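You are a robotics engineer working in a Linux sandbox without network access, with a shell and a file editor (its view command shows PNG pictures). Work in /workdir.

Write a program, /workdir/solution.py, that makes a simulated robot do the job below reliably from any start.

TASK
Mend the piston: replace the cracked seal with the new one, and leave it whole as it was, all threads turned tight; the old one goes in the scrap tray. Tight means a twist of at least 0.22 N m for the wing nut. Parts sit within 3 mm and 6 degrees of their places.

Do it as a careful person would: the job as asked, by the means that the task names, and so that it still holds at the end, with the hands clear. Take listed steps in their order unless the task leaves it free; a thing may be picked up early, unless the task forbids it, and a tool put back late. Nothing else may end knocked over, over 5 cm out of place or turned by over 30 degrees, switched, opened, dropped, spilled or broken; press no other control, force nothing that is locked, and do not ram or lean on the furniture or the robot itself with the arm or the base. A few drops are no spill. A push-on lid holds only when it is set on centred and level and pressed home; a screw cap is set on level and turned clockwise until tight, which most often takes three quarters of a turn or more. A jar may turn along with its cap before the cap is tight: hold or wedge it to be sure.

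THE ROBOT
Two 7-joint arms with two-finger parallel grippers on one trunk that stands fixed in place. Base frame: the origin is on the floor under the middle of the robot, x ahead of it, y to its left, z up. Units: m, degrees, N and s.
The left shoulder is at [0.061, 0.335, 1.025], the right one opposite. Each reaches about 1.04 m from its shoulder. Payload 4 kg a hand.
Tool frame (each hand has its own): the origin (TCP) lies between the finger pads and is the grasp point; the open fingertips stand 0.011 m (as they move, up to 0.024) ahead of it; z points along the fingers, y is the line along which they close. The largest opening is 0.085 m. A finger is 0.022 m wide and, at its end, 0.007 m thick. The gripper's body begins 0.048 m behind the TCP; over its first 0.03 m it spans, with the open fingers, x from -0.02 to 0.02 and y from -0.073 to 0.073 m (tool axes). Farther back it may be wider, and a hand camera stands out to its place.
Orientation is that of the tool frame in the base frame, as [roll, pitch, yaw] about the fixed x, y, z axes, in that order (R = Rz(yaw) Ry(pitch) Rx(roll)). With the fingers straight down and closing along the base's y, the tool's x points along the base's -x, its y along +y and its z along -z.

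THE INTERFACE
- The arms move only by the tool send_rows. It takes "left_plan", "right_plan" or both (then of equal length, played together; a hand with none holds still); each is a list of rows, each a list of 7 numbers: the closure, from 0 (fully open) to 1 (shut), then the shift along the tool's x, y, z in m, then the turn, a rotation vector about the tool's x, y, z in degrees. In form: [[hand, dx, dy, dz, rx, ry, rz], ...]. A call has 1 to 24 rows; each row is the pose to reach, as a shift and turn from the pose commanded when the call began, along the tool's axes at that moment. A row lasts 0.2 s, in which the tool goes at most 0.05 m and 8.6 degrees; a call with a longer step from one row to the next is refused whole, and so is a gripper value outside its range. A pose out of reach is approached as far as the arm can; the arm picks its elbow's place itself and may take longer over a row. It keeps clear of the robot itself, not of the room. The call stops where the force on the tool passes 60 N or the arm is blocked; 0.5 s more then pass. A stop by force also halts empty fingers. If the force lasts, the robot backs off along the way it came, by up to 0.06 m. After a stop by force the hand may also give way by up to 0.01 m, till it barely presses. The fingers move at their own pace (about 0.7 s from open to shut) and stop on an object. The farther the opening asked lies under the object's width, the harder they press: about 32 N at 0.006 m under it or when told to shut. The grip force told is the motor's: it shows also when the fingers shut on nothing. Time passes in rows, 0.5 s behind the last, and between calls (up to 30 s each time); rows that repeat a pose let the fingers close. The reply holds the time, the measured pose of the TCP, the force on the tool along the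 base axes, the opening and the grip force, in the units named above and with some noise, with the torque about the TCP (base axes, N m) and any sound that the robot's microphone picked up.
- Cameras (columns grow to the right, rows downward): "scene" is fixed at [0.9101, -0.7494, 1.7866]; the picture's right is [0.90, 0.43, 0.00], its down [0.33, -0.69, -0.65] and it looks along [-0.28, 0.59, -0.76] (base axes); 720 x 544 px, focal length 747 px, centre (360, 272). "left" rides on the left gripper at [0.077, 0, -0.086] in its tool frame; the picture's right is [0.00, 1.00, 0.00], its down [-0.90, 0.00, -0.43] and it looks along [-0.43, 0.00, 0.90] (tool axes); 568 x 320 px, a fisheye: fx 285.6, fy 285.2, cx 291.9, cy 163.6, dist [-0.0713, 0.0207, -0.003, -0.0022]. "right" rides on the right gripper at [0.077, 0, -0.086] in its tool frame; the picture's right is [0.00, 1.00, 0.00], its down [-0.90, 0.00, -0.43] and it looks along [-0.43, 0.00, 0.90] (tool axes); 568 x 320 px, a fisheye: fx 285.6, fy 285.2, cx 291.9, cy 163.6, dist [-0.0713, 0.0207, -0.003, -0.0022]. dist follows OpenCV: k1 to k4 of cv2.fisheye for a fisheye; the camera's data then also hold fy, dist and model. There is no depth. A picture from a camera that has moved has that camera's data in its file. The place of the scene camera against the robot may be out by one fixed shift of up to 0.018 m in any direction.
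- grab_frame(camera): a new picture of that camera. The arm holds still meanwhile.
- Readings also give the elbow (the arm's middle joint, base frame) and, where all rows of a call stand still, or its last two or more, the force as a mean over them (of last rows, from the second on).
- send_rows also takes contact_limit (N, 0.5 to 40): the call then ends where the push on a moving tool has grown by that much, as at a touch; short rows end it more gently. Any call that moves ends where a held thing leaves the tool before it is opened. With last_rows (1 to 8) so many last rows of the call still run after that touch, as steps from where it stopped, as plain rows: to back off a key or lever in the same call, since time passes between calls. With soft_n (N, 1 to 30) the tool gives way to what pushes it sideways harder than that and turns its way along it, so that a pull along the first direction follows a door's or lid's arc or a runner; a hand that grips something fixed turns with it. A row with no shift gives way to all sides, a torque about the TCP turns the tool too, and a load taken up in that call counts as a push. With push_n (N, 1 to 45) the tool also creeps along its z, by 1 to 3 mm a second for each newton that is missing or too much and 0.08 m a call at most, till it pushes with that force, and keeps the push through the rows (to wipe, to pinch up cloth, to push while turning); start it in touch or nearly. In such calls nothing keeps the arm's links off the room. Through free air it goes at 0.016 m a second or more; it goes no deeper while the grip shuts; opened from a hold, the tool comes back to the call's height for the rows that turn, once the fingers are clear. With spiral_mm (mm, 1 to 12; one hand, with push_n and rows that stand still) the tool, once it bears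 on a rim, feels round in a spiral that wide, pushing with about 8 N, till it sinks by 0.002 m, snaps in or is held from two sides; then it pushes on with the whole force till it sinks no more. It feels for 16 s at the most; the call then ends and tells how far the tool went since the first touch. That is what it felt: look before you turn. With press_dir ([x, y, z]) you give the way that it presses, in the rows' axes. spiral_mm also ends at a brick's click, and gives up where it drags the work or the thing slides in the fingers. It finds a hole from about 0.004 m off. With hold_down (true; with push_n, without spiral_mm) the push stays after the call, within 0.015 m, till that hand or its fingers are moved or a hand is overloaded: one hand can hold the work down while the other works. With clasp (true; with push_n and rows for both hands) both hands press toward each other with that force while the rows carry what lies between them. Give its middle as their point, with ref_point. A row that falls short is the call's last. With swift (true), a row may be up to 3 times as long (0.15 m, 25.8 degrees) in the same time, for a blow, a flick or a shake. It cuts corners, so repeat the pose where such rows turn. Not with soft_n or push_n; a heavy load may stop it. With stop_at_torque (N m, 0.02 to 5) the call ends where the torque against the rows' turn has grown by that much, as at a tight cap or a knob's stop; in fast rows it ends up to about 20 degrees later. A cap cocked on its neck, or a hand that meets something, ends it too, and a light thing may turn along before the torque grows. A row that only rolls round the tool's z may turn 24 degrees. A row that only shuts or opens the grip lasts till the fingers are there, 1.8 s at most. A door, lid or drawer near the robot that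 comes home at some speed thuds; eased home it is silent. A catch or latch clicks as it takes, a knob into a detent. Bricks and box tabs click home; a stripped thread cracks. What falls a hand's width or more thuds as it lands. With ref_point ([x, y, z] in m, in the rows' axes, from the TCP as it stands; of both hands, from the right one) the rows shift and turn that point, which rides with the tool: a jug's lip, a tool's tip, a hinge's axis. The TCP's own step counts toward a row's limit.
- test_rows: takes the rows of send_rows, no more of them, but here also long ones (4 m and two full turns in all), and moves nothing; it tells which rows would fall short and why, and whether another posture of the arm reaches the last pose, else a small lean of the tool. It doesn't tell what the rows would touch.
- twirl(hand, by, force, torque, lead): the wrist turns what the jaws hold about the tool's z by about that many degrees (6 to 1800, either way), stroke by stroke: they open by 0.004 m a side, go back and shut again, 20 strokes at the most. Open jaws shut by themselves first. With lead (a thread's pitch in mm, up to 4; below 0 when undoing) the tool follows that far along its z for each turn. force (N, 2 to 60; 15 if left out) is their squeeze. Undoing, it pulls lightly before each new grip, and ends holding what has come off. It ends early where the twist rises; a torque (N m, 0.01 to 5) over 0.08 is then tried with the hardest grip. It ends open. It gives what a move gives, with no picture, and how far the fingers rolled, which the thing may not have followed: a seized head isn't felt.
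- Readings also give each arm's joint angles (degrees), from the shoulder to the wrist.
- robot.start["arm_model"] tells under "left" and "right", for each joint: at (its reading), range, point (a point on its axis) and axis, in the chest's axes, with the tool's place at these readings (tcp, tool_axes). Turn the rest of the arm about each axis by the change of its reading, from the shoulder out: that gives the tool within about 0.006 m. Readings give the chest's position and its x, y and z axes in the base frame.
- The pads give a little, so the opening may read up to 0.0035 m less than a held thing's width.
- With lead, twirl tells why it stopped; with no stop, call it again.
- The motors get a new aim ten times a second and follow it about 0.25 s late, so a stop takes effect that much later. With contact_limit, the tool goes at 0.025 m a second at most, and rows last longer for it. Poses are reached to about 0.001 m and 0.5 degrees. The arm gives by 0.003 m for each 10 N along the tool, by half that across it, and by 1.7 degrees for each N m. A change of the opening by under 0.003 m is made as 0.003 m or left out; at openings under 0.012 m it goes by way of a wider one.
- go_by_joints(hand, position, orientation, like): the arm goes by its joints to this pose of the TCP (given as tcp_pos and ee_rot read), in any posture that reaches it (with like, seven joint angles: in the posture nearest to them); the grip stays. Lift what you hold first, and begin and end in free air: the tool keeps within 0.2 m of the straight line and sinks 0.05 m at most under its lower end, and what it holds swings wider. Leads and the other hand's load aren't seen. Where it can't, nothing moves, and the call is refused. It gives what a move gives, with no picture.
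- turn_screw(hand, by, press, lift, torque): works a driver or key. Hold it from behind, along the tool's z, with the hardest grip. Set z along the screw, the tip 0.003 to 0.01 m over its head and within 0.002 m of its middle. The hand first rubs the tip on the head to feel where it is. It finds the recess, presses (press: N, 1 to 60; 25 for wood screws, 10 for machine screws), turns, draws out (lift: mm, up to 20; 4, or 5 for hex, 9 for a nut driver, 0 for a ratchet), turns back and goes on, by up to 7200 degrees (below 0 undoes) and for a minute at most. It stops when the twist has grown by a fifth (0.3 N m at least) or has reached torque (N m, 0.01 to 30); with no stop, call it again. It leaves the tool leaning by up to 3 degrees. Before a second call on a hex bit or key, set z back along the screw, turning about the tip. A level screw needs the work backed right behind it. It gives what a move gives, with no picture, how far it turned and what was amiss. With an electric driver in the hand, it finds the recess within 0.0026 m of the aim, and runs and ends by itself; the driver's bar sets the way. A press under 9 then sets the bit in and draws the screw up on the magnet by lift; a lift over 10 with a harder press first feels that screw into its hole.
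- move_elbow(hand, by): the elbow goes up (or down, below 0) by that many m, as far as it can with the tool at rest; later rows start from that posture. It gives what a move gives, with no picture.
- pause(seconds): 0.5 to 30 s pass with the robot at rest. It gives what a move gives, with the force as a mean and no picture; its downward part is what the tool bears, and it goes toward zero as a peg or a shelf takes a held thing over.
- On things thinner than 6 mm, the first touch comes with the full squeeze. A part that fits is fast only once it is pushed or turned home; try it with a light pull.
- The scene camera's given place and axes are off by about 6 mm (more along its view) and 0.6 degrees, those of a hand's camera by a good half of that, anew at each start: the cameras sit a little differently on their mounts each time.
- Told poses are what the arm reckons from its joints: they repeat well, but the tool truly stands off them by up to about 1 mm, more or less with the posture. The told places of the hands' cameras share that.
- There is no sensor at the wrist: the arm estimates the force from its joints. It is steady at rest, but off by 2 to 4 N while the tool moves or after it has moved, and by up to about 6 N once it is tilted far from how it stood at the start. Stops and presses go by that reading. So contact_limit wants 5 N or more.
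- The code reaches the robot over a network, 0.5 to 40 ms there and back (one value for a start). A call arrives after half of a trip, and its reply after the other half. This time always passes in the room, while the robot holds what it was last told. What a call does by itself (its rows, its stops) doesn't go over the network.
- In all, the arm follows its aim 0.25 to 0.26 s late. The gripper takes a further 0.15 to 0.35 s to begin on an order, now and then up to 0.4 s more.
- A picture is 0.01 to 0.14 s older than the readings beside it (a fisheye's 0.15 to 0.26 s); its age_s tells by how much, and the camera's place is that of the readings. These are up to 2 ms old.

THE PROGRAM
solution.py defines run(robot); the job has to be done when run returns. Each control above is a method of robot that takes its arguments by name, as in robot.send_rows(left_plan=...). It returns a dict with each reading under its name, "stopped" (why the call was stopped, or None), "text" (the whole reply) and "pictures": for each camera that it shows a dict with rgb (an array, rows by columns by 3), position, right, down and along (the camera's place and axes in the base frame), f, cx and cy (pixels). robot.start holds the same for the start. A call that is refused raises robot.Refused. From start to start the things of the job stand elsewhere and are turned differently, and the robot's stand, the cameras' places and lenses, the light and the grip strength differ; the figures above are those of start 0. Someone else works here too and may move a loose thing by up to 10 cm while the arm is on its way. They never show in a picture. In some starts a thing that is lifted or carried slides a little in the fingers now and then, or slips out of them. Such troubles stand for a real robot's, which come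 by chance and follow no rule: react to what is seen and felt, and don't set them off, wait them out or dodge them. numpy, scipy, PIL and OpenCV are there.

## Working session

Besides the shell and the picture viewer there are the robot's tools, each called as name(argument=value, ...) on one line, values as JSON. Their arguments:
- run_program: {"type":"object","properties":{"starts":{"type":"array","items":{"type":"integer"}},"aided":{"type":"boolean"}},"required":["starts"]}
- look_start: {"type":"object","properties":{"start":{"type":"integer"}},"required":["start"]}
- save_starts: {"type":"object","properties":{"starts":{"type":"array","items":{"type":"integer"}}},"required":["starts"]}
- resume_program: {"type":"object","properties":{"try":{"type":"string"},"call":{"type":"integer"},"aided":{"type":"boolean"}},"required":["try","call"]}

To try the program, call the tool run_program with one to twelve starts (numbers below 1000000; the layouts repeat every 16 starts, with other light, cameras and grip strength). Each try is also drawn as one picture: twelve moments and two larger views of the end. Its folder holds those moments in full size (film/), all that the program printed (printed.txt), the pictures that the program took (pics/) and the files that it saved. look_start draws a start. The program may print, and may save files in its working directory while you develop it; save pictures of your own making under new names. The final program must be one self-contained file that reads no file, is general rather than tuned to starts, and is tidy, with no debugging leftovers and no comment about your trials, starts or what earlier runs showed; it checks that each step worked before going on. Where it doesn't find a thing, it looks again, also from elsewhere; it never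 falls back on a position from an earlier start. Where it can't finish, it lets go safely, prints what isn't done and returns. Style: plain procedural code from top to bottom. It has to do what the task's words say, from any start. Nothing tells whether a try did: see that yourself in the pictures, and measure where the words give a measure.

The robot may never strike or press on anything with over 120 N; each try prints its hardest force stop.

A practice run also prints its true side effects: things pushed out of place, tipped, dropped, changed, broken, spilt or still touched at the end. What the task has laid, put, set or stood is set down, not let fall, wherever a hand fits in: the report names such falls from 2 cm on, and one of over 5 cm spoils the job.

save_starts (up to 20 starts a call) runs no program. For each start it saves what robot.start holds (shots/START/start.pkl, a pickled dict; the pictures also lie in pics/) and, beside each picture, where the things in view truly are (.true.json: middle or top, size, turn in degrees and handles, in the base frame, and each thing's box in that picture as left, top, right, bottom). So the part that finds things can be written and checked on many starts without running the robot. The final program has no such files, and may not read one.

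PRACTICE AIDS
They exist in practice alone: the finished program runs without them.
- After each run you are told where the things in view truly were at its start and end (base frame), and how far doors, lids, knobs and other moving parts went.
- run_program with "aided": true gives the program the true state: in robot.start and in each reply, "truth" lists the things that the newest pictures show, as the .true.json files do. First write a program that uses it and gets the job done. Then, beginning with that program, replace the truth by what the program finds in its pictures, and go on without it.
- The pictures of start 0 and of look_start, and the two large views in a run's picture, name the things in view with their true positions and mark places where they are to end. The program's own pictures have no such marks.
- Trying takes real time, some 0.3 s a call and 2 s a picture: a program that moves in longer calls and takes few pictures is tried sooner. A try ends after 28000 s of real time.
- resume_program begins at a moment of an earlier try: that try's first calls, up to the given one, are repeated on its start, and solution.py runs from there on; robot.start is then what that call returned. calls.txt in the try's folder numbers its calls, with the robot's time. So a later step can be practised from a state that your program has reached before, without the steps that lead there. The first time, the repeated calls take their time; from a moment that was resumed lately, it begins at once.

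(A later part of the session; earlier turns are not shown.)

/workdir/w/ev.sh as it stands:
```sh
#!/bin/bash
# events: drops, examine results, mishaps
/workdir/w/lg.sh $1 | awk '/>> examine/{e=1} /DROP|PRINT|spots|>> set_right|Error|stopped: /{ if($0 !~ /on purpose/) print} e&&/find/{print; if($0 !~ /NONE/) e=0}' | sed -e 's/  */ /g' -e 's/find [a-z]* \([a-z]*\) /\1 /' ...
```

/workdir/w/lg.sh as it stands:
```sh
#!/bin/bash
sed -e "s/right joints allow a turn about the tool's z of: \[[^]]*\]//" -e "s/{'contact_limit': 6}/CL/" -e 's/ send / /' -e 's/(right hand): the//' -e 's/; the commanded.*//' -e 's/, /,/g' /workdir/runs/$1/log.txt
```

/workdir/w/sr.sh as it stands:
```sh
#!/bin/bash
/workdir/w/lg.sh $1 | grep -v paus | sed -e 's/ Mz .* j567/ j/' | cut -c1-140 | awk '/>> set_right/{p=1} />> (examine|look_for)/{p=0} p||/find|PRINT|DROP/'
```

run_program(starts=[51,54,55,56,57,58,59,60], aided=true)

```text
start 51: the program ran to its end; ended at 1146 s after 701 calls; force stops 0; side effects: none; picture: runs/025_start51/film.png
truly, at the start (base frame, m): new seal middle [0.575, -0.126, 0.729], turned -156.0 degrees; backing plate middle [0.677, -0.075, 0.825], turned -43.0 degrees; spacer sleeve middle [0.677, -0.075, 0.835], turned -43.0 degrees; wing nut middle [0.677, -0.075, 0.852], turned -43.0 degrees; cracked seal middle [0.677, -0.075, 0.811], turned -43.0 degrees; scrap top [0.503, 0.047, 0.724], turned -43.0 degrees; piston body middle [0.677, -0.075, 0.791], turned -43.0 degrees; scrap tray middle [0.503, 0.047, 0.731], turned -43.0 degrees; piston leaflet middle [0.76, 0.103, 0.853], turned -45.0 degrees
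truly, at the end (base frame, m): new seal middle [0.677, -0.075, 0.811], turned -156.0 degrees; backing plate middle [0.676, -0.075, 0.825], turned 47.0 degrees; spacer sleeve middle [0.676, -0.075, 0.835], turned 35.0 degrees; wing nut middle [0.677, -0.075, 0.86], turned -123.0 degrees; cracked seal middle [0.497, 0.046, 0.733], turned -156.0 degrees; scrap top [0.5, 0.048, 0.724], turned -43.0 degrees; piston body middle [0.677, -0.075, 0.791], turned -43.0 degrees
Mishap: dropped on purpose.
Mishap: the hand did not get to its place (out of reach).
Mishap: dropped on purpose.
Mishap: dropped on purpose.
Mishap: the fingers did not get hold of the cracked seal.
Mishap: the hand did not get to its place (out of reach).
Mishap: dropped on purpose.
The piston has its new seal, and the cracked one lies in the scrap tray.
calls 701 clock 1145.8 real 1309

start 54: the program ran to its end; ended at 1121 s after 680 calls; force stops 0; side effects: pp nut on the floor; picture: runs/025_start54/film.png
truly, at the start (base frame, m): new seal middle [0.624, -0.163, 0.729], turned -145.0 degrees; backing plate middle [0.677, -0.075, 0.825], turned -43.0 degrees; spacer sleeve middle [0.677, -0.075, 0.835], turned -43.0 degrees; wing nut middle [0.677, -0.075, 0.852], turned -43.0 degrees; cracked seal middle [0.677, -0.075, 0.811], turned -43.0 degrees; scrap top [0.503, 0.047, 0.724], turned -43.0 degrees; scrap tray middle [0.503, 0.047, 0.731], turned -43.0 degrees; piston body middle [0.677, -0.075, 0.791], turned -43.0 degrees
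truly, at the end (base frame, m): new seal middle [0.677, -0.075, 0.811], turned -145.0 degrees; backing plate middle [0.677, -0.076, 0.825], turned 160.0 degrees; spacer sleeve middle [0.677, -0.074, 0.835], turned -43.0 degrees; cracked seal middle [0.501, 0.05, 0.733], turned -60.0 degrees; scrap top [0.502, 0.047, 0.724], turned -43.0 degrees; piston body middle [0.677, -0.075, 0.791], turned -43.0 degrees
Mishap: dropped on purpose.
Mishap: dropped on purpose.
Mishap: dropped on purpose.
Mishap: the hand did not get to its place (out of reach).
Mishap: the wing nut has slipped out of the fingers.
Mishap: the wing nut was not found.
Mishap: the wing nut was not found.
Mishap: the wing nut was not found.
Not done: nut on.
calls 680 clock 1120.6 real 1349

start 55: the program ran to its end; ended at 486 s after 316 calls; force stops 0; side effects: pp body tipped; pp worn on the floor; pp body was pushed out of place; pp worn was dropped, not set down; picture: runs/025_start55/film.png
truly, at the start (base frame, m): new seal middle [0.74, -0.23, 0.729], turned 65.0 degrees; backing plate middle [0.677, -0.075, 0.825], turned -43.0 degrees; spacer sleeve middle [0.677, -0.075, 0.835], turned -43.0 degrees; wing nut middle [0.677, -0.075, 0.852], turned -43.0 degrees; cracked seal middle [0.677, -0.075, 0.811], turned -43.0 degrees; scrap top [0.503, 0.047, 0.724], turned -43.0 degrees; scrap tray middle [0.503, 0.047, 0.731], turned -43.0 degrees
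truly, at the end (base frame, m): new seal middle [0.74, -0.23, 0.729], turned 65.0 degrees; backing plate middle [0.646, 0.035, 0.725], turned -42.0 degrees; spacer sleeve middle [0.557, -0.085, 0.726], turned -42.0 degrees; wing nut middle [0.607, -0.155, 0.732], turned -83.0 degrees; cracked seal middle [0.233, -0.105, 0.029], turned -93.0 degrees; scrap top [0.503, 0.047, 0.724], turned -43.0 degrees
Mishap: dropped on purpose.
Mishap: dropped on purpose.
Mishap: the cracked seal was not found.
Mishap: the hand did not get to its place (stopped in row 1 (right hand): the arm was blocked; the commanded pose is now the measured one).
Mishap: the hand did not get to its place (stopped in row 1 (right hand): the arm was blocked; the commanded pose is now the measured one).
Mishap: the hand did not get to its place (stopped in row 1 (right hand): the arm was blocked; the commanded pose is now the measured one).
Mishap: the hand did not get to its place (stopped in row 1 (right hand): the arm was blocked; the commanded pose is now the measured one).
Not done: put the cracked seal in the scrap tray; put the new seal on; put the backing plate on; put the spacer sleeve on; nut on.
Mishap: the hand did not get to its place (stopped in row 1 (right hand): the arm was blocked; the commanded pose is now the measured one).
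Mishap: the hand did not get to its place (stopped in row 1 (right hand): the arm was blocked; the commanded pose is now the measured one).
Mishap: the hand did not get to its place (stopped in row 1 (right hand): the arm was blocked; the commanded pose is now the measured one).
Mishap: the hand did not get to its place (stopped in row 1 (right hand): the arm was blocked; the commanded pose is now the measured one).
Mishap: the hand did not get to its place (stopped in row 1 (right hand): the arm was blocked; the commanded pose is now the measured one).
Mishap: the hand did not get to its place (stopped in row 1 (right hand): the arm was blocked; the commanded pose is now the measured one).
calls 316 clock 486.1 real 664

start 56: the program ran to its end; ended at 738 s after 480 calls; force stops 0; side effects: none; picture: runs/025_start56/film.png
truly, at the start (base frame, m): new seal middle [0.842, -0.289, 0.729], turned -153.0 degrees; backing plate middle [0.677, -0.075, 0.825], turned -43.0 degrees; spacer sleeve middle [0.677, -0.075, 0.835], turned -43.0 degrees; wing nut middle [0.677, -0.075, 0.852], turned -43.0 degrees; cracked seal middle [0.677, -0.075, 0.811], turned -43.0 degrees; scrap top [0.503, 0.047, 0.724], turned -43.0 degrees; scrap tray middle [0.503, 0.047, 0.731], turned -43.0 degrees; piston body middle [0.677, -0.075, 0.791], turned -43.0 degrees
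truly, at the end (base frame, m): new seal middle [0.676, -0.075, 0.811], turned -153.0 degrees; backing plate middle [0.677, -0.075, 0.825], turned -107.0 degrees; spacer sleeve middle [0.678, -0.075, 0.835], turned 166.0 degrees; wing nut middle [0.677, -0.075, 0.86], turned -122.0 degrees; cracked seal middle [0.502, 0.045, 0.733], turned 96.0 degrees; scrap top [0.503, 0.047, 0.724], turned -43.0 degrees; piston body middle [0.677, -0.075, 0.791], turned -43.0 degrees
Mishap: dropped on purpose.
Mishap: dropped on purpose.
Mishap: dropped on purpose.
Mishap: dropped on purpose.
The piston has its new seal, and the cracked one lies in the scrap tray.
calls 480 clock 737.8 real 895

start 57: the program ran to its end; ended at 1003 s after 594 calls; force stops 0; side effects: none; picture: runs/025_start57/film.png
truly, at the start (base frame, m): new seal middle [0.768, -0.324, 0.729], turned 156.0 degrees; backing plate middle [0.712, -0.11, 0.825], turned -43.0 degrees; spacer sleeve middle [0.712, -0.11, 0.835], turned -43.0 degrees; wing nut middle [0.712, -0.11, 0.852], turned -43.0 degrees; cracked seal middle [0.712, -0.11, 0.811], turned -43.0 degrees; scrap top [0.538, 0.011, 0.724], turned -43.0 degrees; scrap tray middle [0.538, 0.011, 0.731], turned -43.0 degrees; piston body middle [0.712, -0.11, 0.791], turned -43.0 degrees
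truly, at the end (base frame, m): new seal middle [0.713, -0.111, 0.811], turned 156.0 degrees; backing plate middle [0.775, -0.14, 0.728], turned 3.0 degrees; spacer sleeve middle [0.591, -0.121, 0.726], turned -43.0 degrees; wing nut middle [0.642, -0.191, 0.732], turned -28.0 degrees; cracked seal middle [0.539, 0.013, 0.733], turned 20.0 degrees; scrap top [0.538, 0.011, 0.724], turned -43.0 degrees; piston body middle [0.712, -0.111, 0.791], turned -43.0 degrees; scrap tray middle [0.538, 0.011, 0.731], turned -43.0 degrees
Mishap: dropped on purpose.
Mishap: dropped on purpose.
Mishap: dropped on purpose.
Mishap: the hand can't get at the backing plate.
Mishap: the hand can't get at the backing plate.
Mishap: the hand can't get at the backing plate.
Mishap: the hand can't get at the backing plate.
Mishap: the hand can't get at the backing plate.
Not done: put the backing plate on; put the spacer sleeve on; nut on.
calls 594 clock 1002.8 real 1196

start 58: the program ran to its end; ended at 525 s after 299 calls; force stops 0; side effects: pp nut on the floor; picture: runs/025_start58/film.png
truly, at the start (base frame, m): new seal middle [0.741, -0.189, 0.729], turned -144.0 degrees; backing plate middle [0.677, -0.075, 0.825], turned -43.0 degrees; spacer sleeve middle [0.677, -0.075, 0.835], turned -43.0 degrees; wing nut middle [0.677, -0.075, 0.852], turned -43.0 degrees; cracked seal middle [0.677, -0.075, 0.811], turned -43.0 degrees; scrap top [0.503, 0.047, 0.724], turned -43.0 degrees; scrap tray middle [0.503, 0.047, 0.731], turned -43.0 degrees; piston body middle [0.677, -0.075, 0.791], turned -43.0 degrees
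truly, at the end (base frame, m): new seal middle [0.741, -0.189, 0.729], turned -144.0 degrees; backing plate middle [0.677, -0.076, 0.825], turned -43.0 degrees; spacer sleeve middle [0.677, -0.076, 0.835], turned -43.0 degrees; wing nut middle [0.04, -0.377, 0.011], turned 108.0 degrees; cracked seal middle [0.677, -0.076, 0.811], turned -43.0 degrees; scrap top [0.503, 0.047, 0.724], turned -43.0 degrees; piston body middle [0.677, -0.075, 0.791], turned -42.0 degrees
Mishap: dropped on purpose.
Mishap: the wing nut was not found.
Mishap: the wing nut was not found.
Mishap: the wing nut was not found.
Mishap: the wing nut was not found.
Mishap: the wing nut was not found.
Not done: set the wing nut aside; set the spacer sleeve aside; set the backing plate aside; put the cracked seal in the scrap tray; put the new seal on; put the backing plate on; put the spacer sleeve on; nut on.
calls 299 clock 525.2 real 725

start 59: the program ran to its end; ended at 1247 s after 758 calls; force stops 0; side effects: pp buffer on the floor; picture: runs/025_start59/film.png
truly, at the start (base frame, m): new seal middle [0.605, -0.129, 0.729], turned -81.0 degrees; backing plate middle [0.677, -0.075, 0.825], turned -43.0 degrees; spacer sleeve middle [0.677, -0.075, 0.835], turned -43.0 degrees; wing nut middle [0.677, -0.075, 0.852], turned -43.0 degrees; cracked seal middle [0.677, -0.075, 0.811], turned -43.0 degrees; scrap top [0.503, 0.047, 0.724], turned -43.0 degrees; piston body middle [0.677, -0.075, 0.791], turned -43.0 degrees; scrap tray middle [0.503, 0.047, 0.731], turned -43.0 degrees
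truly, at the end (base frame, m): new seal middle [0.677, -0.074, 0.811], turned -12.0 degrees; backing plate middle [0.677, -0.076, 0.825], turned 25.0 degrees; wing nut middle [0.709, -0.194, 0.732], turned -25.0 degrees; cracked seal middle [0.501, 0.046, 0.733], turned -58.0 degrees; scrap top [0.503, 0.047, 0.724], turned -43.0 degrees; piston body middle [0.677, -0.075, 0.791], turned -43.0 degrees
Mishap: dropped on purpose.
Mishap: dropped on purpose.
Mishap: dropped on purpose.
Mishap: dropped on purpose.
Mishap: dropped on purpose.
Mishap: the spacer sleeve was not found.
Mishap: the fingers did not get hold of the spacer sleeve.
Mishap: the spacer sleeve was not found.
Mishap: the spacer sleeve was not found.
Mishap: the spacer sleeve was not found.
Not done: put the spacer sleeve on; nut on.
calls 758 clock 1247.0 real 1567

start 60: the program ran to its end; ended at 963 s after 627 calls; force stops 0; side effects: none; picture: runs/025_start60/film.png
truly, at the start (base frame, m): new seal middle [0.694, -0.273, 0.729], turned 88.0 degrees; backing plate middle [0.677, -0.075, 0.825], turned -43.0 degrees; spacer sleeve middle [0.677, -0.075, 0.835], turned -43.0 degrees; wing nut middle [0.677, -0.075, 0.852], turned -43.0 degrees; cracked seal middle [0.677, -0.075, 0.811], turned -43.0 degrees; scrap top [0.503, 0.046, 0.724], turned -43.0 degrees; scrap tray middle [0.503, 0.046, 0.731], turned -43.0 degrees; piston body middle [0.677, -0.075, 0.791], turned -43.0 degrees
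truly, at the end (base frame, m): new seal middle [0.676, -0.076, 0.811], turned 87.0 degrees; backing plate middle [0.676, -0.076, 0.825], turned 112.0 degrees; spacer sleeve middle [0.677, -0.076, 0.835], turned -79.0 degrees; wing nut middle [0.677, -0.076, 0.86], turned 57.0 degrees; cracked seal middle [0.499, 0.046, 0.733], turned -109.0 degrees; scrap top [0.498, 0.05, 0.724], turned -43.0 degrees; piston body middle [0.677, -0.076, 0.791], turned -43.0 degrees
Mishap: dropped on purpose.
Mishap: the spacer sleeve has slipped out of the fingers.
Mishap: dropped on purpose.
Mishap: dropped on purpose.
Mishap: the backing plate has slipped out of the fingers.
Mishap: dropped on purpose.
The piston has its new seal, and the cracked one lies in the scrap tray.
calls 627 clock 963.1 real 1111
```

```bash
cd /workdir; for s in 51 54 55 56 57 58 59 60; do echo "== $s"; w/ev.sh 025_start$s | grep -v spots | sed -e 's/ yaw [-0-9]* / /' -e 's/ [0-9.]*s$//' | head -32; done
```

```text
== 51
 81 183.7 DROP wing nut table 69
127 234.2 nut [710.7,-164.7,730.8] err [0.3,0.0,1.5] tilt 97 true (-113.0,96) score 0.4
127 234.2 >> set_right wing nut
152 285.9 nut [700.0,-196.7,730.2] err [0.6,-0.2,1.2] tilt 95 true (87.0,96) score 0.37
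152 285.9 >> set_right wing nut
162 315.6 PRINT Mishap: the hand did not get to its place (out of reach).
213 375.4 nut [679.5,-203.3,731.9] err [1.2,-1.5,2.4] tilt 98 true (48.0,96) score 0.43
213 375.4 >> set_right wing nut
242 443.8 nut [679.3,-199.0,721.5] err [0.3,-1.0,1.0] tilt 0 true (2.0,0) score 0.61
292 521.5 DROP backing plate stud 3
338 573.9 plate [744.0,-301.0,721.8] err [-0.0,-1.0,1.4] tilt 0 true (47.0,180) score 0.61
368 638.1 DROP cracked seal table 83
414 686.8 seal [625.5,-132.1,731.7] err [0.4,0.0,2.2] tilt 20 true (148.0,19) score 0.49
414 686.8 >> set_right cracked seal
441 758.3 seal [757.1,-155.4,720.9] err [0.1,-0.4,0.9] tilt 0 true (-151.0,0) score 0.7
449 790.9 PRINT Mishap: the fingers did not get hold of the cracked seal.
497 847.3 PRINT Mishap: the hand did not get to its place (out of reach).
544 902.8 seal [806.7,-215.9,721.9] err [-0.3,-0.9,1.9] tilt 0 true (-156.0,0) score 0.65
614 1024.0 DROP spacer sleeve stud 2
660 1074.1 sleeve [537.6,58.3,725.9] err [0.6,-0.7,1.9] tilt 0 true (35.0,180) score 0.77
700 1138.9 PRINT The piston has its new seal,and the cracked one lies in the scrap tray.
== 54
 79 180.1 DROP wing nut table 92
125 232.9 nut [740.0,-140.8,721.1] err [-1.0,-0.8,0.6] tilt 0 true (134.0,0) score 0.57
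176 311.1 DROP backing plate stud 2
222 358.8 plate [676.2,-75.4,820.2] err [0.2,0.6,-0.1] tilt 0 true (159.0,0) score 0.59
277 438.2 seal NONE true [539.0,-145.0,720.0] (-150.0,0)
324 519.3 seal [539.3,-145.3,719.8] err [0.3,-0.3,-0.2] tilt 0 true (-150.0,0) score 0.74
375 609.3 plate [677.3,-75.3,820.1] err [0.3,-0.3,-0.3] tilt 0 true (160.0,0) score 0.55
407 679.8 DROP wing nut table 57
452 726.7 nut [589.5,13.7,743.8] err [-0.3,-0.4,0.3] tilt 179 true (140.0,180) score 0.35
452 726.7 >> set_right wing nut
480 782.2 nut [728.3,-185.0,743.8] err [0.3,0.3,0.3] tilt 178 true (73.0,179) score 0.33
480 782.2 >> set_right wing nut
487 807.2 PRINT Mishap: the hand did not get to its place (out of reach).
539 877.0 nut [726.2,-184.1,745.2] err [0.2,0.1,1.7] tilt 179 true (28.0,180) score 0.35
539 877.0 >> set_right wing nut
548 907.8 PRINT Mishap: the wing nut has slipped out of the fingers.
593 965.0 nut NONE true [1122.0,-1465.0,-7.0] (75.0,96)
593 965.0 nut NONE true [1122.0,-1465.0,-7.0] (75.0,96)
593 965.0 nut [636.2,-70.4,710.3] err [-485.8,1394.6,713.8] tilt 0 true (75.0,96) score 0.19
593 965.0 PRINT Mishap: the wing nut was not found.
636 1033.4 nut NONE true [1122.0,-1465.0,-7.0] (75.0,96)
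636 1033.4 nut NONE true [1122.0,-1465.0,-7.0] (75.0,96)
636 1033.4 nut NONE true [1122.0,-1465.0,-7.0] (75.0,96)
636 1033.4 PRINT Mishap: the wing nut was not found.
679 1096.7 nut NONE true [1122.0,-1465.0,-7.0] (75.0,96)
679 1096.7 nut NONE true [1122.0,-1465.0,-7.0] (75.0,96)
679 1096.7 nut [635.6,-71.0,711.5] err [-486.4,1394.0,715.0] tilt 0 true (75.0,96) score 0.18
679 1096.7 PRINT Mishap: the wing nut was not found.
679 1096.7 PRINT Not done: nut on.
== 55
 81 185.0 DROP wing nut stud 2
124 225.6 nut [676.8,-75.2,849.6] err [-0.2,-0.2,1.1] tilt 0 true (-53.0,0) score 0.49
192 314.1 DROP cracked seal edge 35
238 357.8 seal NONE true [233.0,-105.0,-13.0] (-94.0,109)
238 357.8 seal NONE true [233.0,-105.0,-13.0] (-94.0,109)
238 357.8 seal NONE true [233.0,-105.0,-13.0] (-94.0,109)
238 357.8 PRINT Mishap: the cracked seal was not found.
284 433.8 seal [677.8,-80.2,794.2] err [443.9,26.2,774.0] tilt 10 true (-94.0,109) score 0.27
284 433.8 >> set_right cracked seal
293 453.8 PRINT Mishap: the hand did not get to its place (stopped in row 1 arm was blocked
295 455.7 PRINT Mishap: the hand did not get to its place (stopped in row 1 arm was blocked
297 457.8 PRINT Mishap: the hand did not get to its place (stopped in row 1 arm was blocked
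299 459.7 PRINT Mishap: the hand did not get to its place (stopped in row 1 arm was blocked
299 459.7 PRINT Not done: put the cracked seal in the scrap tray; put the new seal on; put the backing plate on; put the spacer sleeve 
301 461.7 PRINT Mishap: the hand did not get to its place (stopped in row 1 arm was blocked
303 463.6 PRINT Mishap: the hand did not get to its place (stopped in row 1 arm was blocked
305 465.5 PRINT Mishap: the hand did not get to its place (stopped in row 1 arm was blocked
307 467.4 PRINT Mishap: the hand did not get to its place (stopped in row 1 arm was blocked
309 469.3 PRINT Mishap: the hand did not get to its place (stopped in row 1 arm was blocked
311 471.2 PRINT Mishap: the hand did not get to its place (stopped in row 1 arm was blocked
== 56
100 209.6 DROP spacer sleeve table 92
146 259.8 sleeve [580.6,-129.5,721.1] err [0.6,-0.5,1.1] tilt 0 true (-74.0,0) score 0.59
178 321.3 DROP backing plate edge 31
224 369.6 plate [600.9,-114.9,721.1] err [-0.1,0.1,0.7] tilt 0 true (-167.0,0) score 0.66
244 406.4 plate [601.0,-114.8,720.9] err [-0.0,0.2,0.6] tilt 0 true (-167.0,0) score 0.61
271 468.0 DROP cracked seal stud 3
316 511.9 seal [676.9,-76.3,802.0] err [0.9,-1.3,0.0] tilt 0 true (141.0,0) score 0.54
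384 615.2 DROP spacer sleeve stud 2
430 667.5 sleeve NONE true [676.0,-76.0,829.0] (167.0,0)
443 683.4 sleeve [676.6,-75.6,830.1] err [0.6,0.4,1.1] tilt 0 true (167.0,0) score 0.62
479 731.0 PRINT The piston has its new seal,and the cracked one lies in the scrap tray.
== 57
119 252.8 DROP backing plate table 69
165 298.8 plate NONE true [695.0,-176.0,720.0] (-87.0,0)
180 326.3 plate NONE true [695.0,-176.0,720.0] (-87.0,0)
195 341.3 plate NONE true [695.0,-176.0,720.0] (-87.0,0)
195 341.3 plate NONE true [695.0,-176.0,720.0] (-87.0,0)
195 341.3 plate [695.8,-177.9,718.9] err [0.8,-1.9,-1.4] tilt 0 true (-87.0,0) score 0.61
211 372.2 plate [695.7,-175.2,719.2] err [0.7,0.8,-1.1] tilt 0 true (-87.0,0) score 0.58
242 434.9 DROP cracked seal table 78
287 483.1 seal [613.1,-100.2,726.8] err [-0.5,0.2,-0.4] tilt 13 true (65.0,13) score 0.56
287 483.1 >> set_right cracked seal
309 542.0 seal [801.6,-180.7,721.4] err [0.6,0.3,1.4] tilt 0 true (5.0,0) score 0.67
360 634.3 DROP backing plate edge 7
406 684.3 plate [776.0,-138.8,722.1] err [1.0,1.2,-1.2] tilt 0 true (3.0,172) score 0.67
406 684.3 >> set_right backing plate
406 684.3 PRINT Mishap: the hand can't get at the backing plate.
452 758.3 plate [775.7,-139.0,723.2] err [0.7,1.0,-0.2] tilt 0 true (3.0,172) score 0.71
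452 758.3 >> set_right backing plate
452 758.3 PRINT Mishap: the hand can't get at the backing plate.
499 831.2 plate [776.0,-139.3,724.3] err [1.0,0.7,1.0] tilt 0 true (3.0,172) score 0.67
499 831.2 >> set_right backing plate
499 831.2 PRINT Mishap: the hand can't get at the backing plate.
546 907.5 plate [776.2,-138.8,722.3] err [1.2,1.2,-1.0] tilt 0 true (3.0,172) score 0.69
546 907.5 >> set_right backing plate
546 907.5 PRINT Mishap: the hand can't get at the backing plate.
592 980.0 plate [775.9,-138.9,723.1] err [0.9,1.1,-0.3] tilt 0 true (3.0,172) score 0.71
592 980.0 >> set_right backing plate
592 980.0 PRINT Mishap: the hand can't get at the backing plate.
592 980.0 PRINT Not done: put the backing plate on; put the spacer sleeve on; nut on.
== 58
 81 184.8 DROP wing nut edge 42
124 226.7 nut NONE true [40.0,-377.0,0.0] (108.0,0)
124 226.7 nut NONE true [40.0,-377.0,0.0] (108.0,0)
124 226.7 nut NONE true [40.0,-377.0,0.0] (108.0,0)
124 226.7 PRINT Mishap: the wing nut was not found.
168 292.8 nut NONE true [40.0,-377.0,0.0] (108.0,0)
168 292.8 nut NONE true [40.0,-377.0,0.0] (108.0,0)
168 292.8 nut NONE true [40.0,-377.0,0.0] (108.0,0)
168 292.8 PRINT Mishap: the wing nut was not found.
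211 359.9 nut NONE true [40.0,-377.0,0.0] (108.0,0)
211 359.9 nut NONE true [40.0,-377.0,0.0] (108.0,0)
211 359.9 nut NONE true [40.0,-377.0,0.0] (108.0,0)
211 359.9 PRINT Mishap: the wing nut was not found.
254 421.1 nut NONE true [40.0,-377.0,0.0] (108.0,0)
254 421.1 nut NONE true [40.0,-377.0,0.0] (108.0,0)
254 421.1 nut NONE true [40.0,-377.0,0.0] (108.0,0)
254 421.1 PRINT Mishap: the wing nut was not found.
298 492.4 nut NONE true [40.0,-377.0,0.0] (108.0,0)
298 492.4 nut NONE true [40.0,-377.0,0.0] (108.0,0)
298 492.4 nut NONE true [40.0,-377.0,0.0] (108.0,0)
298 492.4 PRINT Mishap: the wing nut was not found.
298 492.4 PRINT Not done: set the wing nut aside; set the spacer sleeve aside; set the backing plate aside; put the cracked seal in the
== 59
100 212.6 DROP spacer sleeve table 60
146 264.5 sleeve [649.6,-192.0,721.8] err [1.6,0.0,1.8] tilt 0 true (-109.0,0) score 0.61
175 318.8 DROP backing plate stud 0
221 365.3 plate [677.1,-75.2,821.0] err [1.1,-0.2,0.6] tilt 0 true (71.0,0) score 0.55
269 435.8 DROP new seal stud 0
314 480.2 seal [677.9,-76.0,803.0] err [0.9,-0.0,1.0] tilt 0 true (-11.0,0) score 0.6
343 525.1 DROP backing plate edge 7
389 576.9 plate NONE true [575.0,-9.0,720.0] (25.0,0)
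406 616.5 plate NONE true [575.0,-9.0,720.0] (25.0,0)
421 657.7 plate NONE true [575.0,-9.0,720.0] (25.0,0)
421 657.7 plate NONE true [575.0,-9.0,720.0] (25.0,0)
421 657.7 plate [578.2,-8.4,720.9] err [3.2,0.6,0.6] tilt 0 true (25.0,0) score 0.62
437 709.2 plate [576.4,-8.7,721.8] err [1.4,0.3,1.5] tilt 0 true (25.0,0) score 0.66
475 785.2 sleeve NONE true [538.0,-61.0,720.0] (-27.0,0)
522 861.4 sleeve [538.9,-60.5,721.6] err [0.9,0.5,1.6] tilt 0 true (-27.0,0) score 0.68
533 894.8 DROP spacer sleeve edge 27
577 938.4 sleeve NONE true [471.0,347.0,0.0] (-139.0,180)
577 938.4 sleeve NONE true [471.0,347.0,0.0] (-139.0,180)
577 938.4 sleeve NONE true [471.0,347.0,0.0] (-139.0,180)
577 938.4 PRINT Mishap: the spacer sleeve was not found.
622 1016.3 sleeve [510.3,-0.1,734.2] err [42.8,-350.1,732.0] tilt 51 true (-139.0,180) score 0.3
622 1016.3 >> set_right spacer sleeve
626 1026.8 PRINT Mishap: the fingers did not get hold of the spacer sleeve.
670 1071.2 sleeve NONE true [471.0,347.0,0.0] (-139.0,180)
670 1071.2 sleeve NONE true [471.0,347.0,0.0] (-139.0,180)
670 1071.2 sleeve NONE true [471.0,347.0,0.0] (-139.0,180)
670 1071.2 PRINT Mishap: the spacer sleeve was not found.
714 1146.3 sleeve NONE true [471.0,347.0,0.0] (-139.0,180)
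714 1146.3 sleeve NONE true [471.0,347.0,0.0] (-139.0,180)
714 1146.3 sleeve NONE true [471.0,347.0,0.0] (-139.0,180)
714 1146.3 PRINT Mishap: the spacer sleeve was not found.
757 1217.5 sleeve NONE true [471.0,347.0,0.0] (-139.0,180)
== 60
 98 203.4 DROP spacer sleeve edge 18
141 244.6 sleeve NONE true [673.0,-93.0,829.0] (-86.0,0)
141 244.6 sleeve [672.7,-94.6,826.8] err [-0.3,-1.6,-2.2] tilt 0 true (-86.0,0) score 0.59
155 269.4 PRINT Mishap: the spacer sleeve has slipped out of the fingers.
202 322.9 sleeve [736.1,-171.4,720.4] err [0.1,-0.4,0.4] tilt 0 true (-108.0,0) score 0.64
231 379.8 DROP backing plate edge 22
277 428.9 plate [583.2,-27.9,720.3] err [0.2,0.1,-0.1] tilt 0 true (72.0,180) score 0.61
337 527.9 seal NONE true [759.0,-305.0,720.0] (88.0,0)
384 594.5 seal [759.5,-305.4,720.4] err [0.5,-0.4,0.4] tilt 0 true (88.0,0) score 0.83
415 668.4 DROP backing plate table 58
461 718.6 plate [593.3,-32.0,720.0] err [0.3,-0.0,-0.3] tilt 0 true (109.0,0) score 0.69
472 757.6 PRINT Mishap: the backing plate has slipped out of the fingers.
519 808.6 plate [596.5,-30.9,719.5] err [0.5,0.1,-0.9] tilt 0 true (111.0,0) score 0.54
566 888.1 DROP wing nut stud 2
609 930.1 nut [677.3,-75.3,848.1] err [0.3,-0.3,-0.4] tilt 0 true (146.0,0) score 0.48
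626 956.1 PRINT The piston has its new seal,and the cracked one lies in the scrap tray.
```

```bash
cd /workdir; f(){ w/lg.sh $1 | grep -v paus | sed -e 's/ Mz .* j567/ j/' | cut -c1-185 | awk -v a=$2 -v b=$3 '$1>=a && $1<=b'; echo; }; f 025_start51 158 164; f 025_start51 495 498; f 025_start54 481 489;  f 025_start54 541 549; for s in 57 59; do w/lg.sh 025_start$s | grep spots | head -4; done
```

```text
158  309.2  [685.3,-196.5,745.4] [179.9,8.0,177.5] w 0.0412 F [-1.3,1.0,0.1] j [41.4,50.2,138.4]
159  310.6  [684.9,-197.0,757.3] [180.0,8.0,177.5] w 0.0412 F [-1.0,0.8,-0.3] j [40.9,51.3,138.8]
160  312.7  [685.0,-196.2,912.1] [180.0,7.9,177.5] w 0.0412 F [-1.0,1.2,-0.4] j [34.5,69.2,145.1]
160  312.7 >> lay_down
161  314.9  [683.9,-200.7,912.0] [-179.9,-17.7,151.7] w 0.0412 F [-1.2,-1.0,0.4] j [23.3,116.9,140.1] right hand out of reach,approached as far as the arm can: row 8 (row 8: joint 4,6 a
162  315.6  [683.8,-200.7,911.7] [-179.9,-17.7,151.7] w 0.0412 F [-1.9,-1.9,0.5] j [23.3,117.2,140.3] right hand out of reach,approached as far as the arm can: row 1 (row 1: joint 4,6 a
162  315.6 PRINT Mishap: the hand did not get to its place (out of reach).
162  315.6 >> lay_down
163  317.5  [680.2,-198.2,779.9] [-179.8,-17.8,136.4] w 0.0412 F [-2.2,-0.1,-0.2] j [20.0,84.7,121.1]
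164  320.1 CL [680.0,-197.9,748.6] [179.8,-17.7,137.1] w 0.0412 F [-1.7,-0.2,1.6] j [20.4,81.3,121.9] stopped in row 10  force on the tool changed by as much as was asked

495  845.7  [763.6,-222.4,909.5] [-179.6,11.9,104.4] w 0.074 F [-0.2,0.4,0.5] j [34.9,103.9,93.2] right hand out of reach,approached as far as the arm can: row 1 (row 1: joint 4 at its 
496  846.5  [762.6,-222.9,909.2] [-179.7,11.4,102.5] w 0.074 F [-0.1,0.9,-0.3] j [34.5,103.7,91.3] right hand out of reach,approached as far as the arm can: row 1 (row 1: joint 4 at its
497  847.3  [761.1,-223.2,908.3] [-179.8,11.3,100.8] w 0.074 F [-0.3,-0.7,-0.4] j [34.5,104.1,89.7] right hand out of reach,approached as far as the arm can: row 1 (row 1: joint 4 at it
497  847.3 PRINT Mishap: the hand did not get to its place (out of reach).
498  848.0  [761.0,-222.6,912.3] [-179.9,11.3,100.9] w 0.074 F [-0.7,-0.3,-1.2] j [34.5,104.5,89.9]
498  848.0 >> pick_up cracked seal
498  848.0 >> look_for cracked seal

481  796.1  [728.3,-184.8,797.4] [179.8,0.1,-17.6] w 0.0544 F [0.4,0.5,1.7] j [7.9,73.8,-32.9]
482  799.5 CL [728.0,-184.3,743.1] [-180.0,-0.2,-18.6] w 0.0544 F [0.3,1.7,2.8] j [7.8,67.1,-34.1]
483  801.1  [728.0,-184.3,743.5] [-180.0,-0.2,-18.6] w 0.0415 F [0.2,1.6,2.8] j [7.8,67.1,-34.1]
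484  802.4  [728.2,-184.4,755.9] [-179.9,-0.2,-18.6] w 0.0415 F [1.6,0.9,-2.1] j [7.7,68.3,-34.0]
485  804.5  [727.9,-185.2,910.9] [-180.0,-0.1,-18.6] w 0.0415 F [1.5,1.9,-0.4] j [6.5,88.6,-32.7]
485  804.5 >> lay_down
486  806.3  [725.9,-186.2,911.0] [-179.4,7.6,-31.6] w 0.0415 F [-0.2,2.6,-0.7] j [2.0,109.5,-43.0] right hand out of reach,approached as far as the arm can: row 4 (row 4: joint 4 at its
487  807.2  [724.8,-186.6,910.8] [-179.3,8.2,-33.4] w 0.0415 F [0.8,1.5,-0.5] j [1.6,109.3,-44.8] right hand out of reach,approached as far as the arm can: row 1 (row 1: joint 4 at its 
487  807.2 PRINT Mishap: the hand did not get to its place (out of reach).
487  807.2 >> lay_down
488  808.7  [726.7,-186.4,912.2] [-179.4,8.1,-63.5] w 0.0415 F [0.1,2.7,0.5] j [-0.9,92.9,-74.1]
489  810.4  [727.5,-185.8,774.0] [-179.1,8.6,-63.4] w 0.0415 F [-0.7,2.3,-0.9] j [-1.5,73.8,-71.9]

541  893.0  [726.1,-183.2,911.7] [179.8,-0.2,-63.1] w 0.0551 F [-0.7,1.6,-0.2] j [-6.8,89.1,-73.3]
542  894.4  [726.6,-184.6,798.1] [179.7,-0.2,-62.9] w 0.0551 F [-1.0,2.3,0.1] j [-7.1,73.4,-72.3]
543  897.8 CL [726.2,-182.9,743.6] [-179.7,0.1,-62.9] w 0.0551 F [-0.9,0.4,2.5] j [-7.7,66.7,-71.8]
544  899.6  [726.3,-183.1,744.0] [-179.6,0.1,-62.9] w 0.0415 F [-0.8,0.5,1.9] j [-7.7,66.6,-71.7]
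545  900.9  [726.6,-183.1,755.8] [-179.6,0.1,-62.9] w 0.0415 F [0.2,2.1,-0.4] j [-7.7,67.7,-71.8]
546  903.0  [726.7,-183.7,911.5] [-179.7,0.1,-62.9] w 0.0415 F [0.5,1.3,-1.5] j [-7.3,88.1,-72.8]
546  903.0 >> lay_down
547  906.1  [726.7,-191.1,911.2] [179.7,42.1,-90.4] w 0.0415 F [-0.1,3.2,0.9] j [-33.5,79.6,-78.2]
548  907.8  [727.6,-191.1,774.3] [-179.9,42.0,-89.8] w 0.0 F [-0.7,4.0,1.1] j [-34.3,68.9,-68.8] heard: thud,thud stopped in row 5  held thing left the tool
548  907.8 PRINT Mishap: the wing nut has slipped out of the fingers.
549  909.9  [727.6,-191.4,912.2] [-179.8,41.9,-89.8] w 0.0 F [-1.4,2.7,0.5] j [-33.7,79.7,-77.9] heard: thud
549  909.9 >> pick_up wing nut
549  909.9 >> look_for wing nut

150  278.2    spots [[676.4,-177.9,731.7],[744.4,-197.9,731.7]]
273  461.8    spots [[612.4,-93.9,731.7]]
391  660.2    spots [[784.4,-141.9,731.7]]
437  734.8    spots [[784.4,-141.9,731.7],[712.4,-141.9,776.7]]
131  239.2    spots [[645.9,-191.3,733.7]]
206  346.8    spots []
300  462.3    spots []
374  553.2    spots [[569.9,-27.3,732.8],[525.9,-83.3,732.8]]
```

```bash
cd /workdir; for d in runs/01[5-9]* runs/02*; do b=$(basename $d); [ -f $d/log.txt ] && w/lg.sh $b | grep -v -e paus -e find -e table -e '>>' | grep -B2 -E "PRINT.*slipped" | sed -e 's/ Mz .* j[567]* [^ ]*//' -e 's/ F [^ ]*//' -e 's/  */ /g' | awk -v b=$b '/PRINT/{print b, p2, "->", p1, $(NF-7), $(NF-6)} {p2=substr(p1,1,40); p1=$0}' | cut -c1-190; done
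```

```text
015_start30 100 222.5 [676.9,-74.7,911.9] [179.9,0.0 -> 101 223.0 [671.3,-75.3,912.0] [179.9,0.2,178.2] w 0.0156 stopped in row 1 held thing left the tool backing plate
016_start36 191 344.5 [596.6,-166.1,761.0] [179.8,-0 -> 192 345.9 [597.1,-165.8,855.3] [179.7,-0.1,154.6] w 0.0 stopped in row 6 held thing left the tool wing nut
016_start37 216 395.8 [632.3,-200.1,761.0] [179.8,-0 -> 217 397.2 [631.9,-199.4,836.3] [179.8,-0.2,151.3] w 0.0 stopped in row 5 held thing left the tool wing nut
016_start41  99 216.1 [711.3,-111.3,855.8] [-179.7,0 -> 100 217.4 [711.6,-112.0,912.1] [-179.8,0.0,174.3] w 0.0144 stopped in row 3 held thing left the tool backing plate
016_start41 123 243.6 [712.1,-110.1,856.6] [179.9,-0 -> 124 244.8 [711.3,-108.8,908.2] [-179.7,-0.1,174.2] w 0.0029 stopped in row 3 held thing left the tool backing plate
016_start44  64 167.1 [558.0,-86.5,911.3] [180.0,0.0 ->  67 171.9 [557.6,-84.4,778.7] [180.0,-0.2,177.7] w 0.0 stopped in row 7 held thing left the tool wing nut
016_start44 220 383.0 [588.0,-154.5,760.9] [-179.9,0 -> 221 384.2 [587.9,-154.9,837.2] [-179.9,0.0,156.7] w 0.0 stopped in row 5 held thing left the tool wing nut
017_start41 210 362.8 [641.3,-189.6,761.2] [-179.9,8 -> 211 364.7 [641.5,-189.9,903.0] [-179.9,8.1,162.2] w 0.0 heard: thud stopped in row 8 held thing left the tool wing nut
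017_start44 210 355.8 [598.6,-146.2,761.1] [179.7,-0 -> 211 357.1 [598.9,-145.2,836.9] [179.7,0.0,156.5] w 0.0 stopped in row 5 held thing left the tool wing nut
025_start54 547 906.1 [726.7,-191.1,911.2] [179.7,42 -> 548 907.8 [727.6,-191.1,774.3] [-179.9,42.0,-89.8] w 0.0 heard: thud,thud stopped in row 5 held thing left the tool wing nut
025_start60 152 267.0 [737.0,-176.7,911.2] [179.1,-8 -> 155 269.4 [736.6,-176.8,831.8] [179.3,-7.8,88.1] w 0.0 heard: thud stopped in row 5 held thing left the tool spacer sleeve
025_start60 471 756.1 [593.3,-32.0,754.8] [179.8,0.2 -> 472 757.6 [594.1,-32.1,848.5] [179.8,0.1,132.8] w 0.0268 stopped in row 5 held thing left the tool backing plate
```

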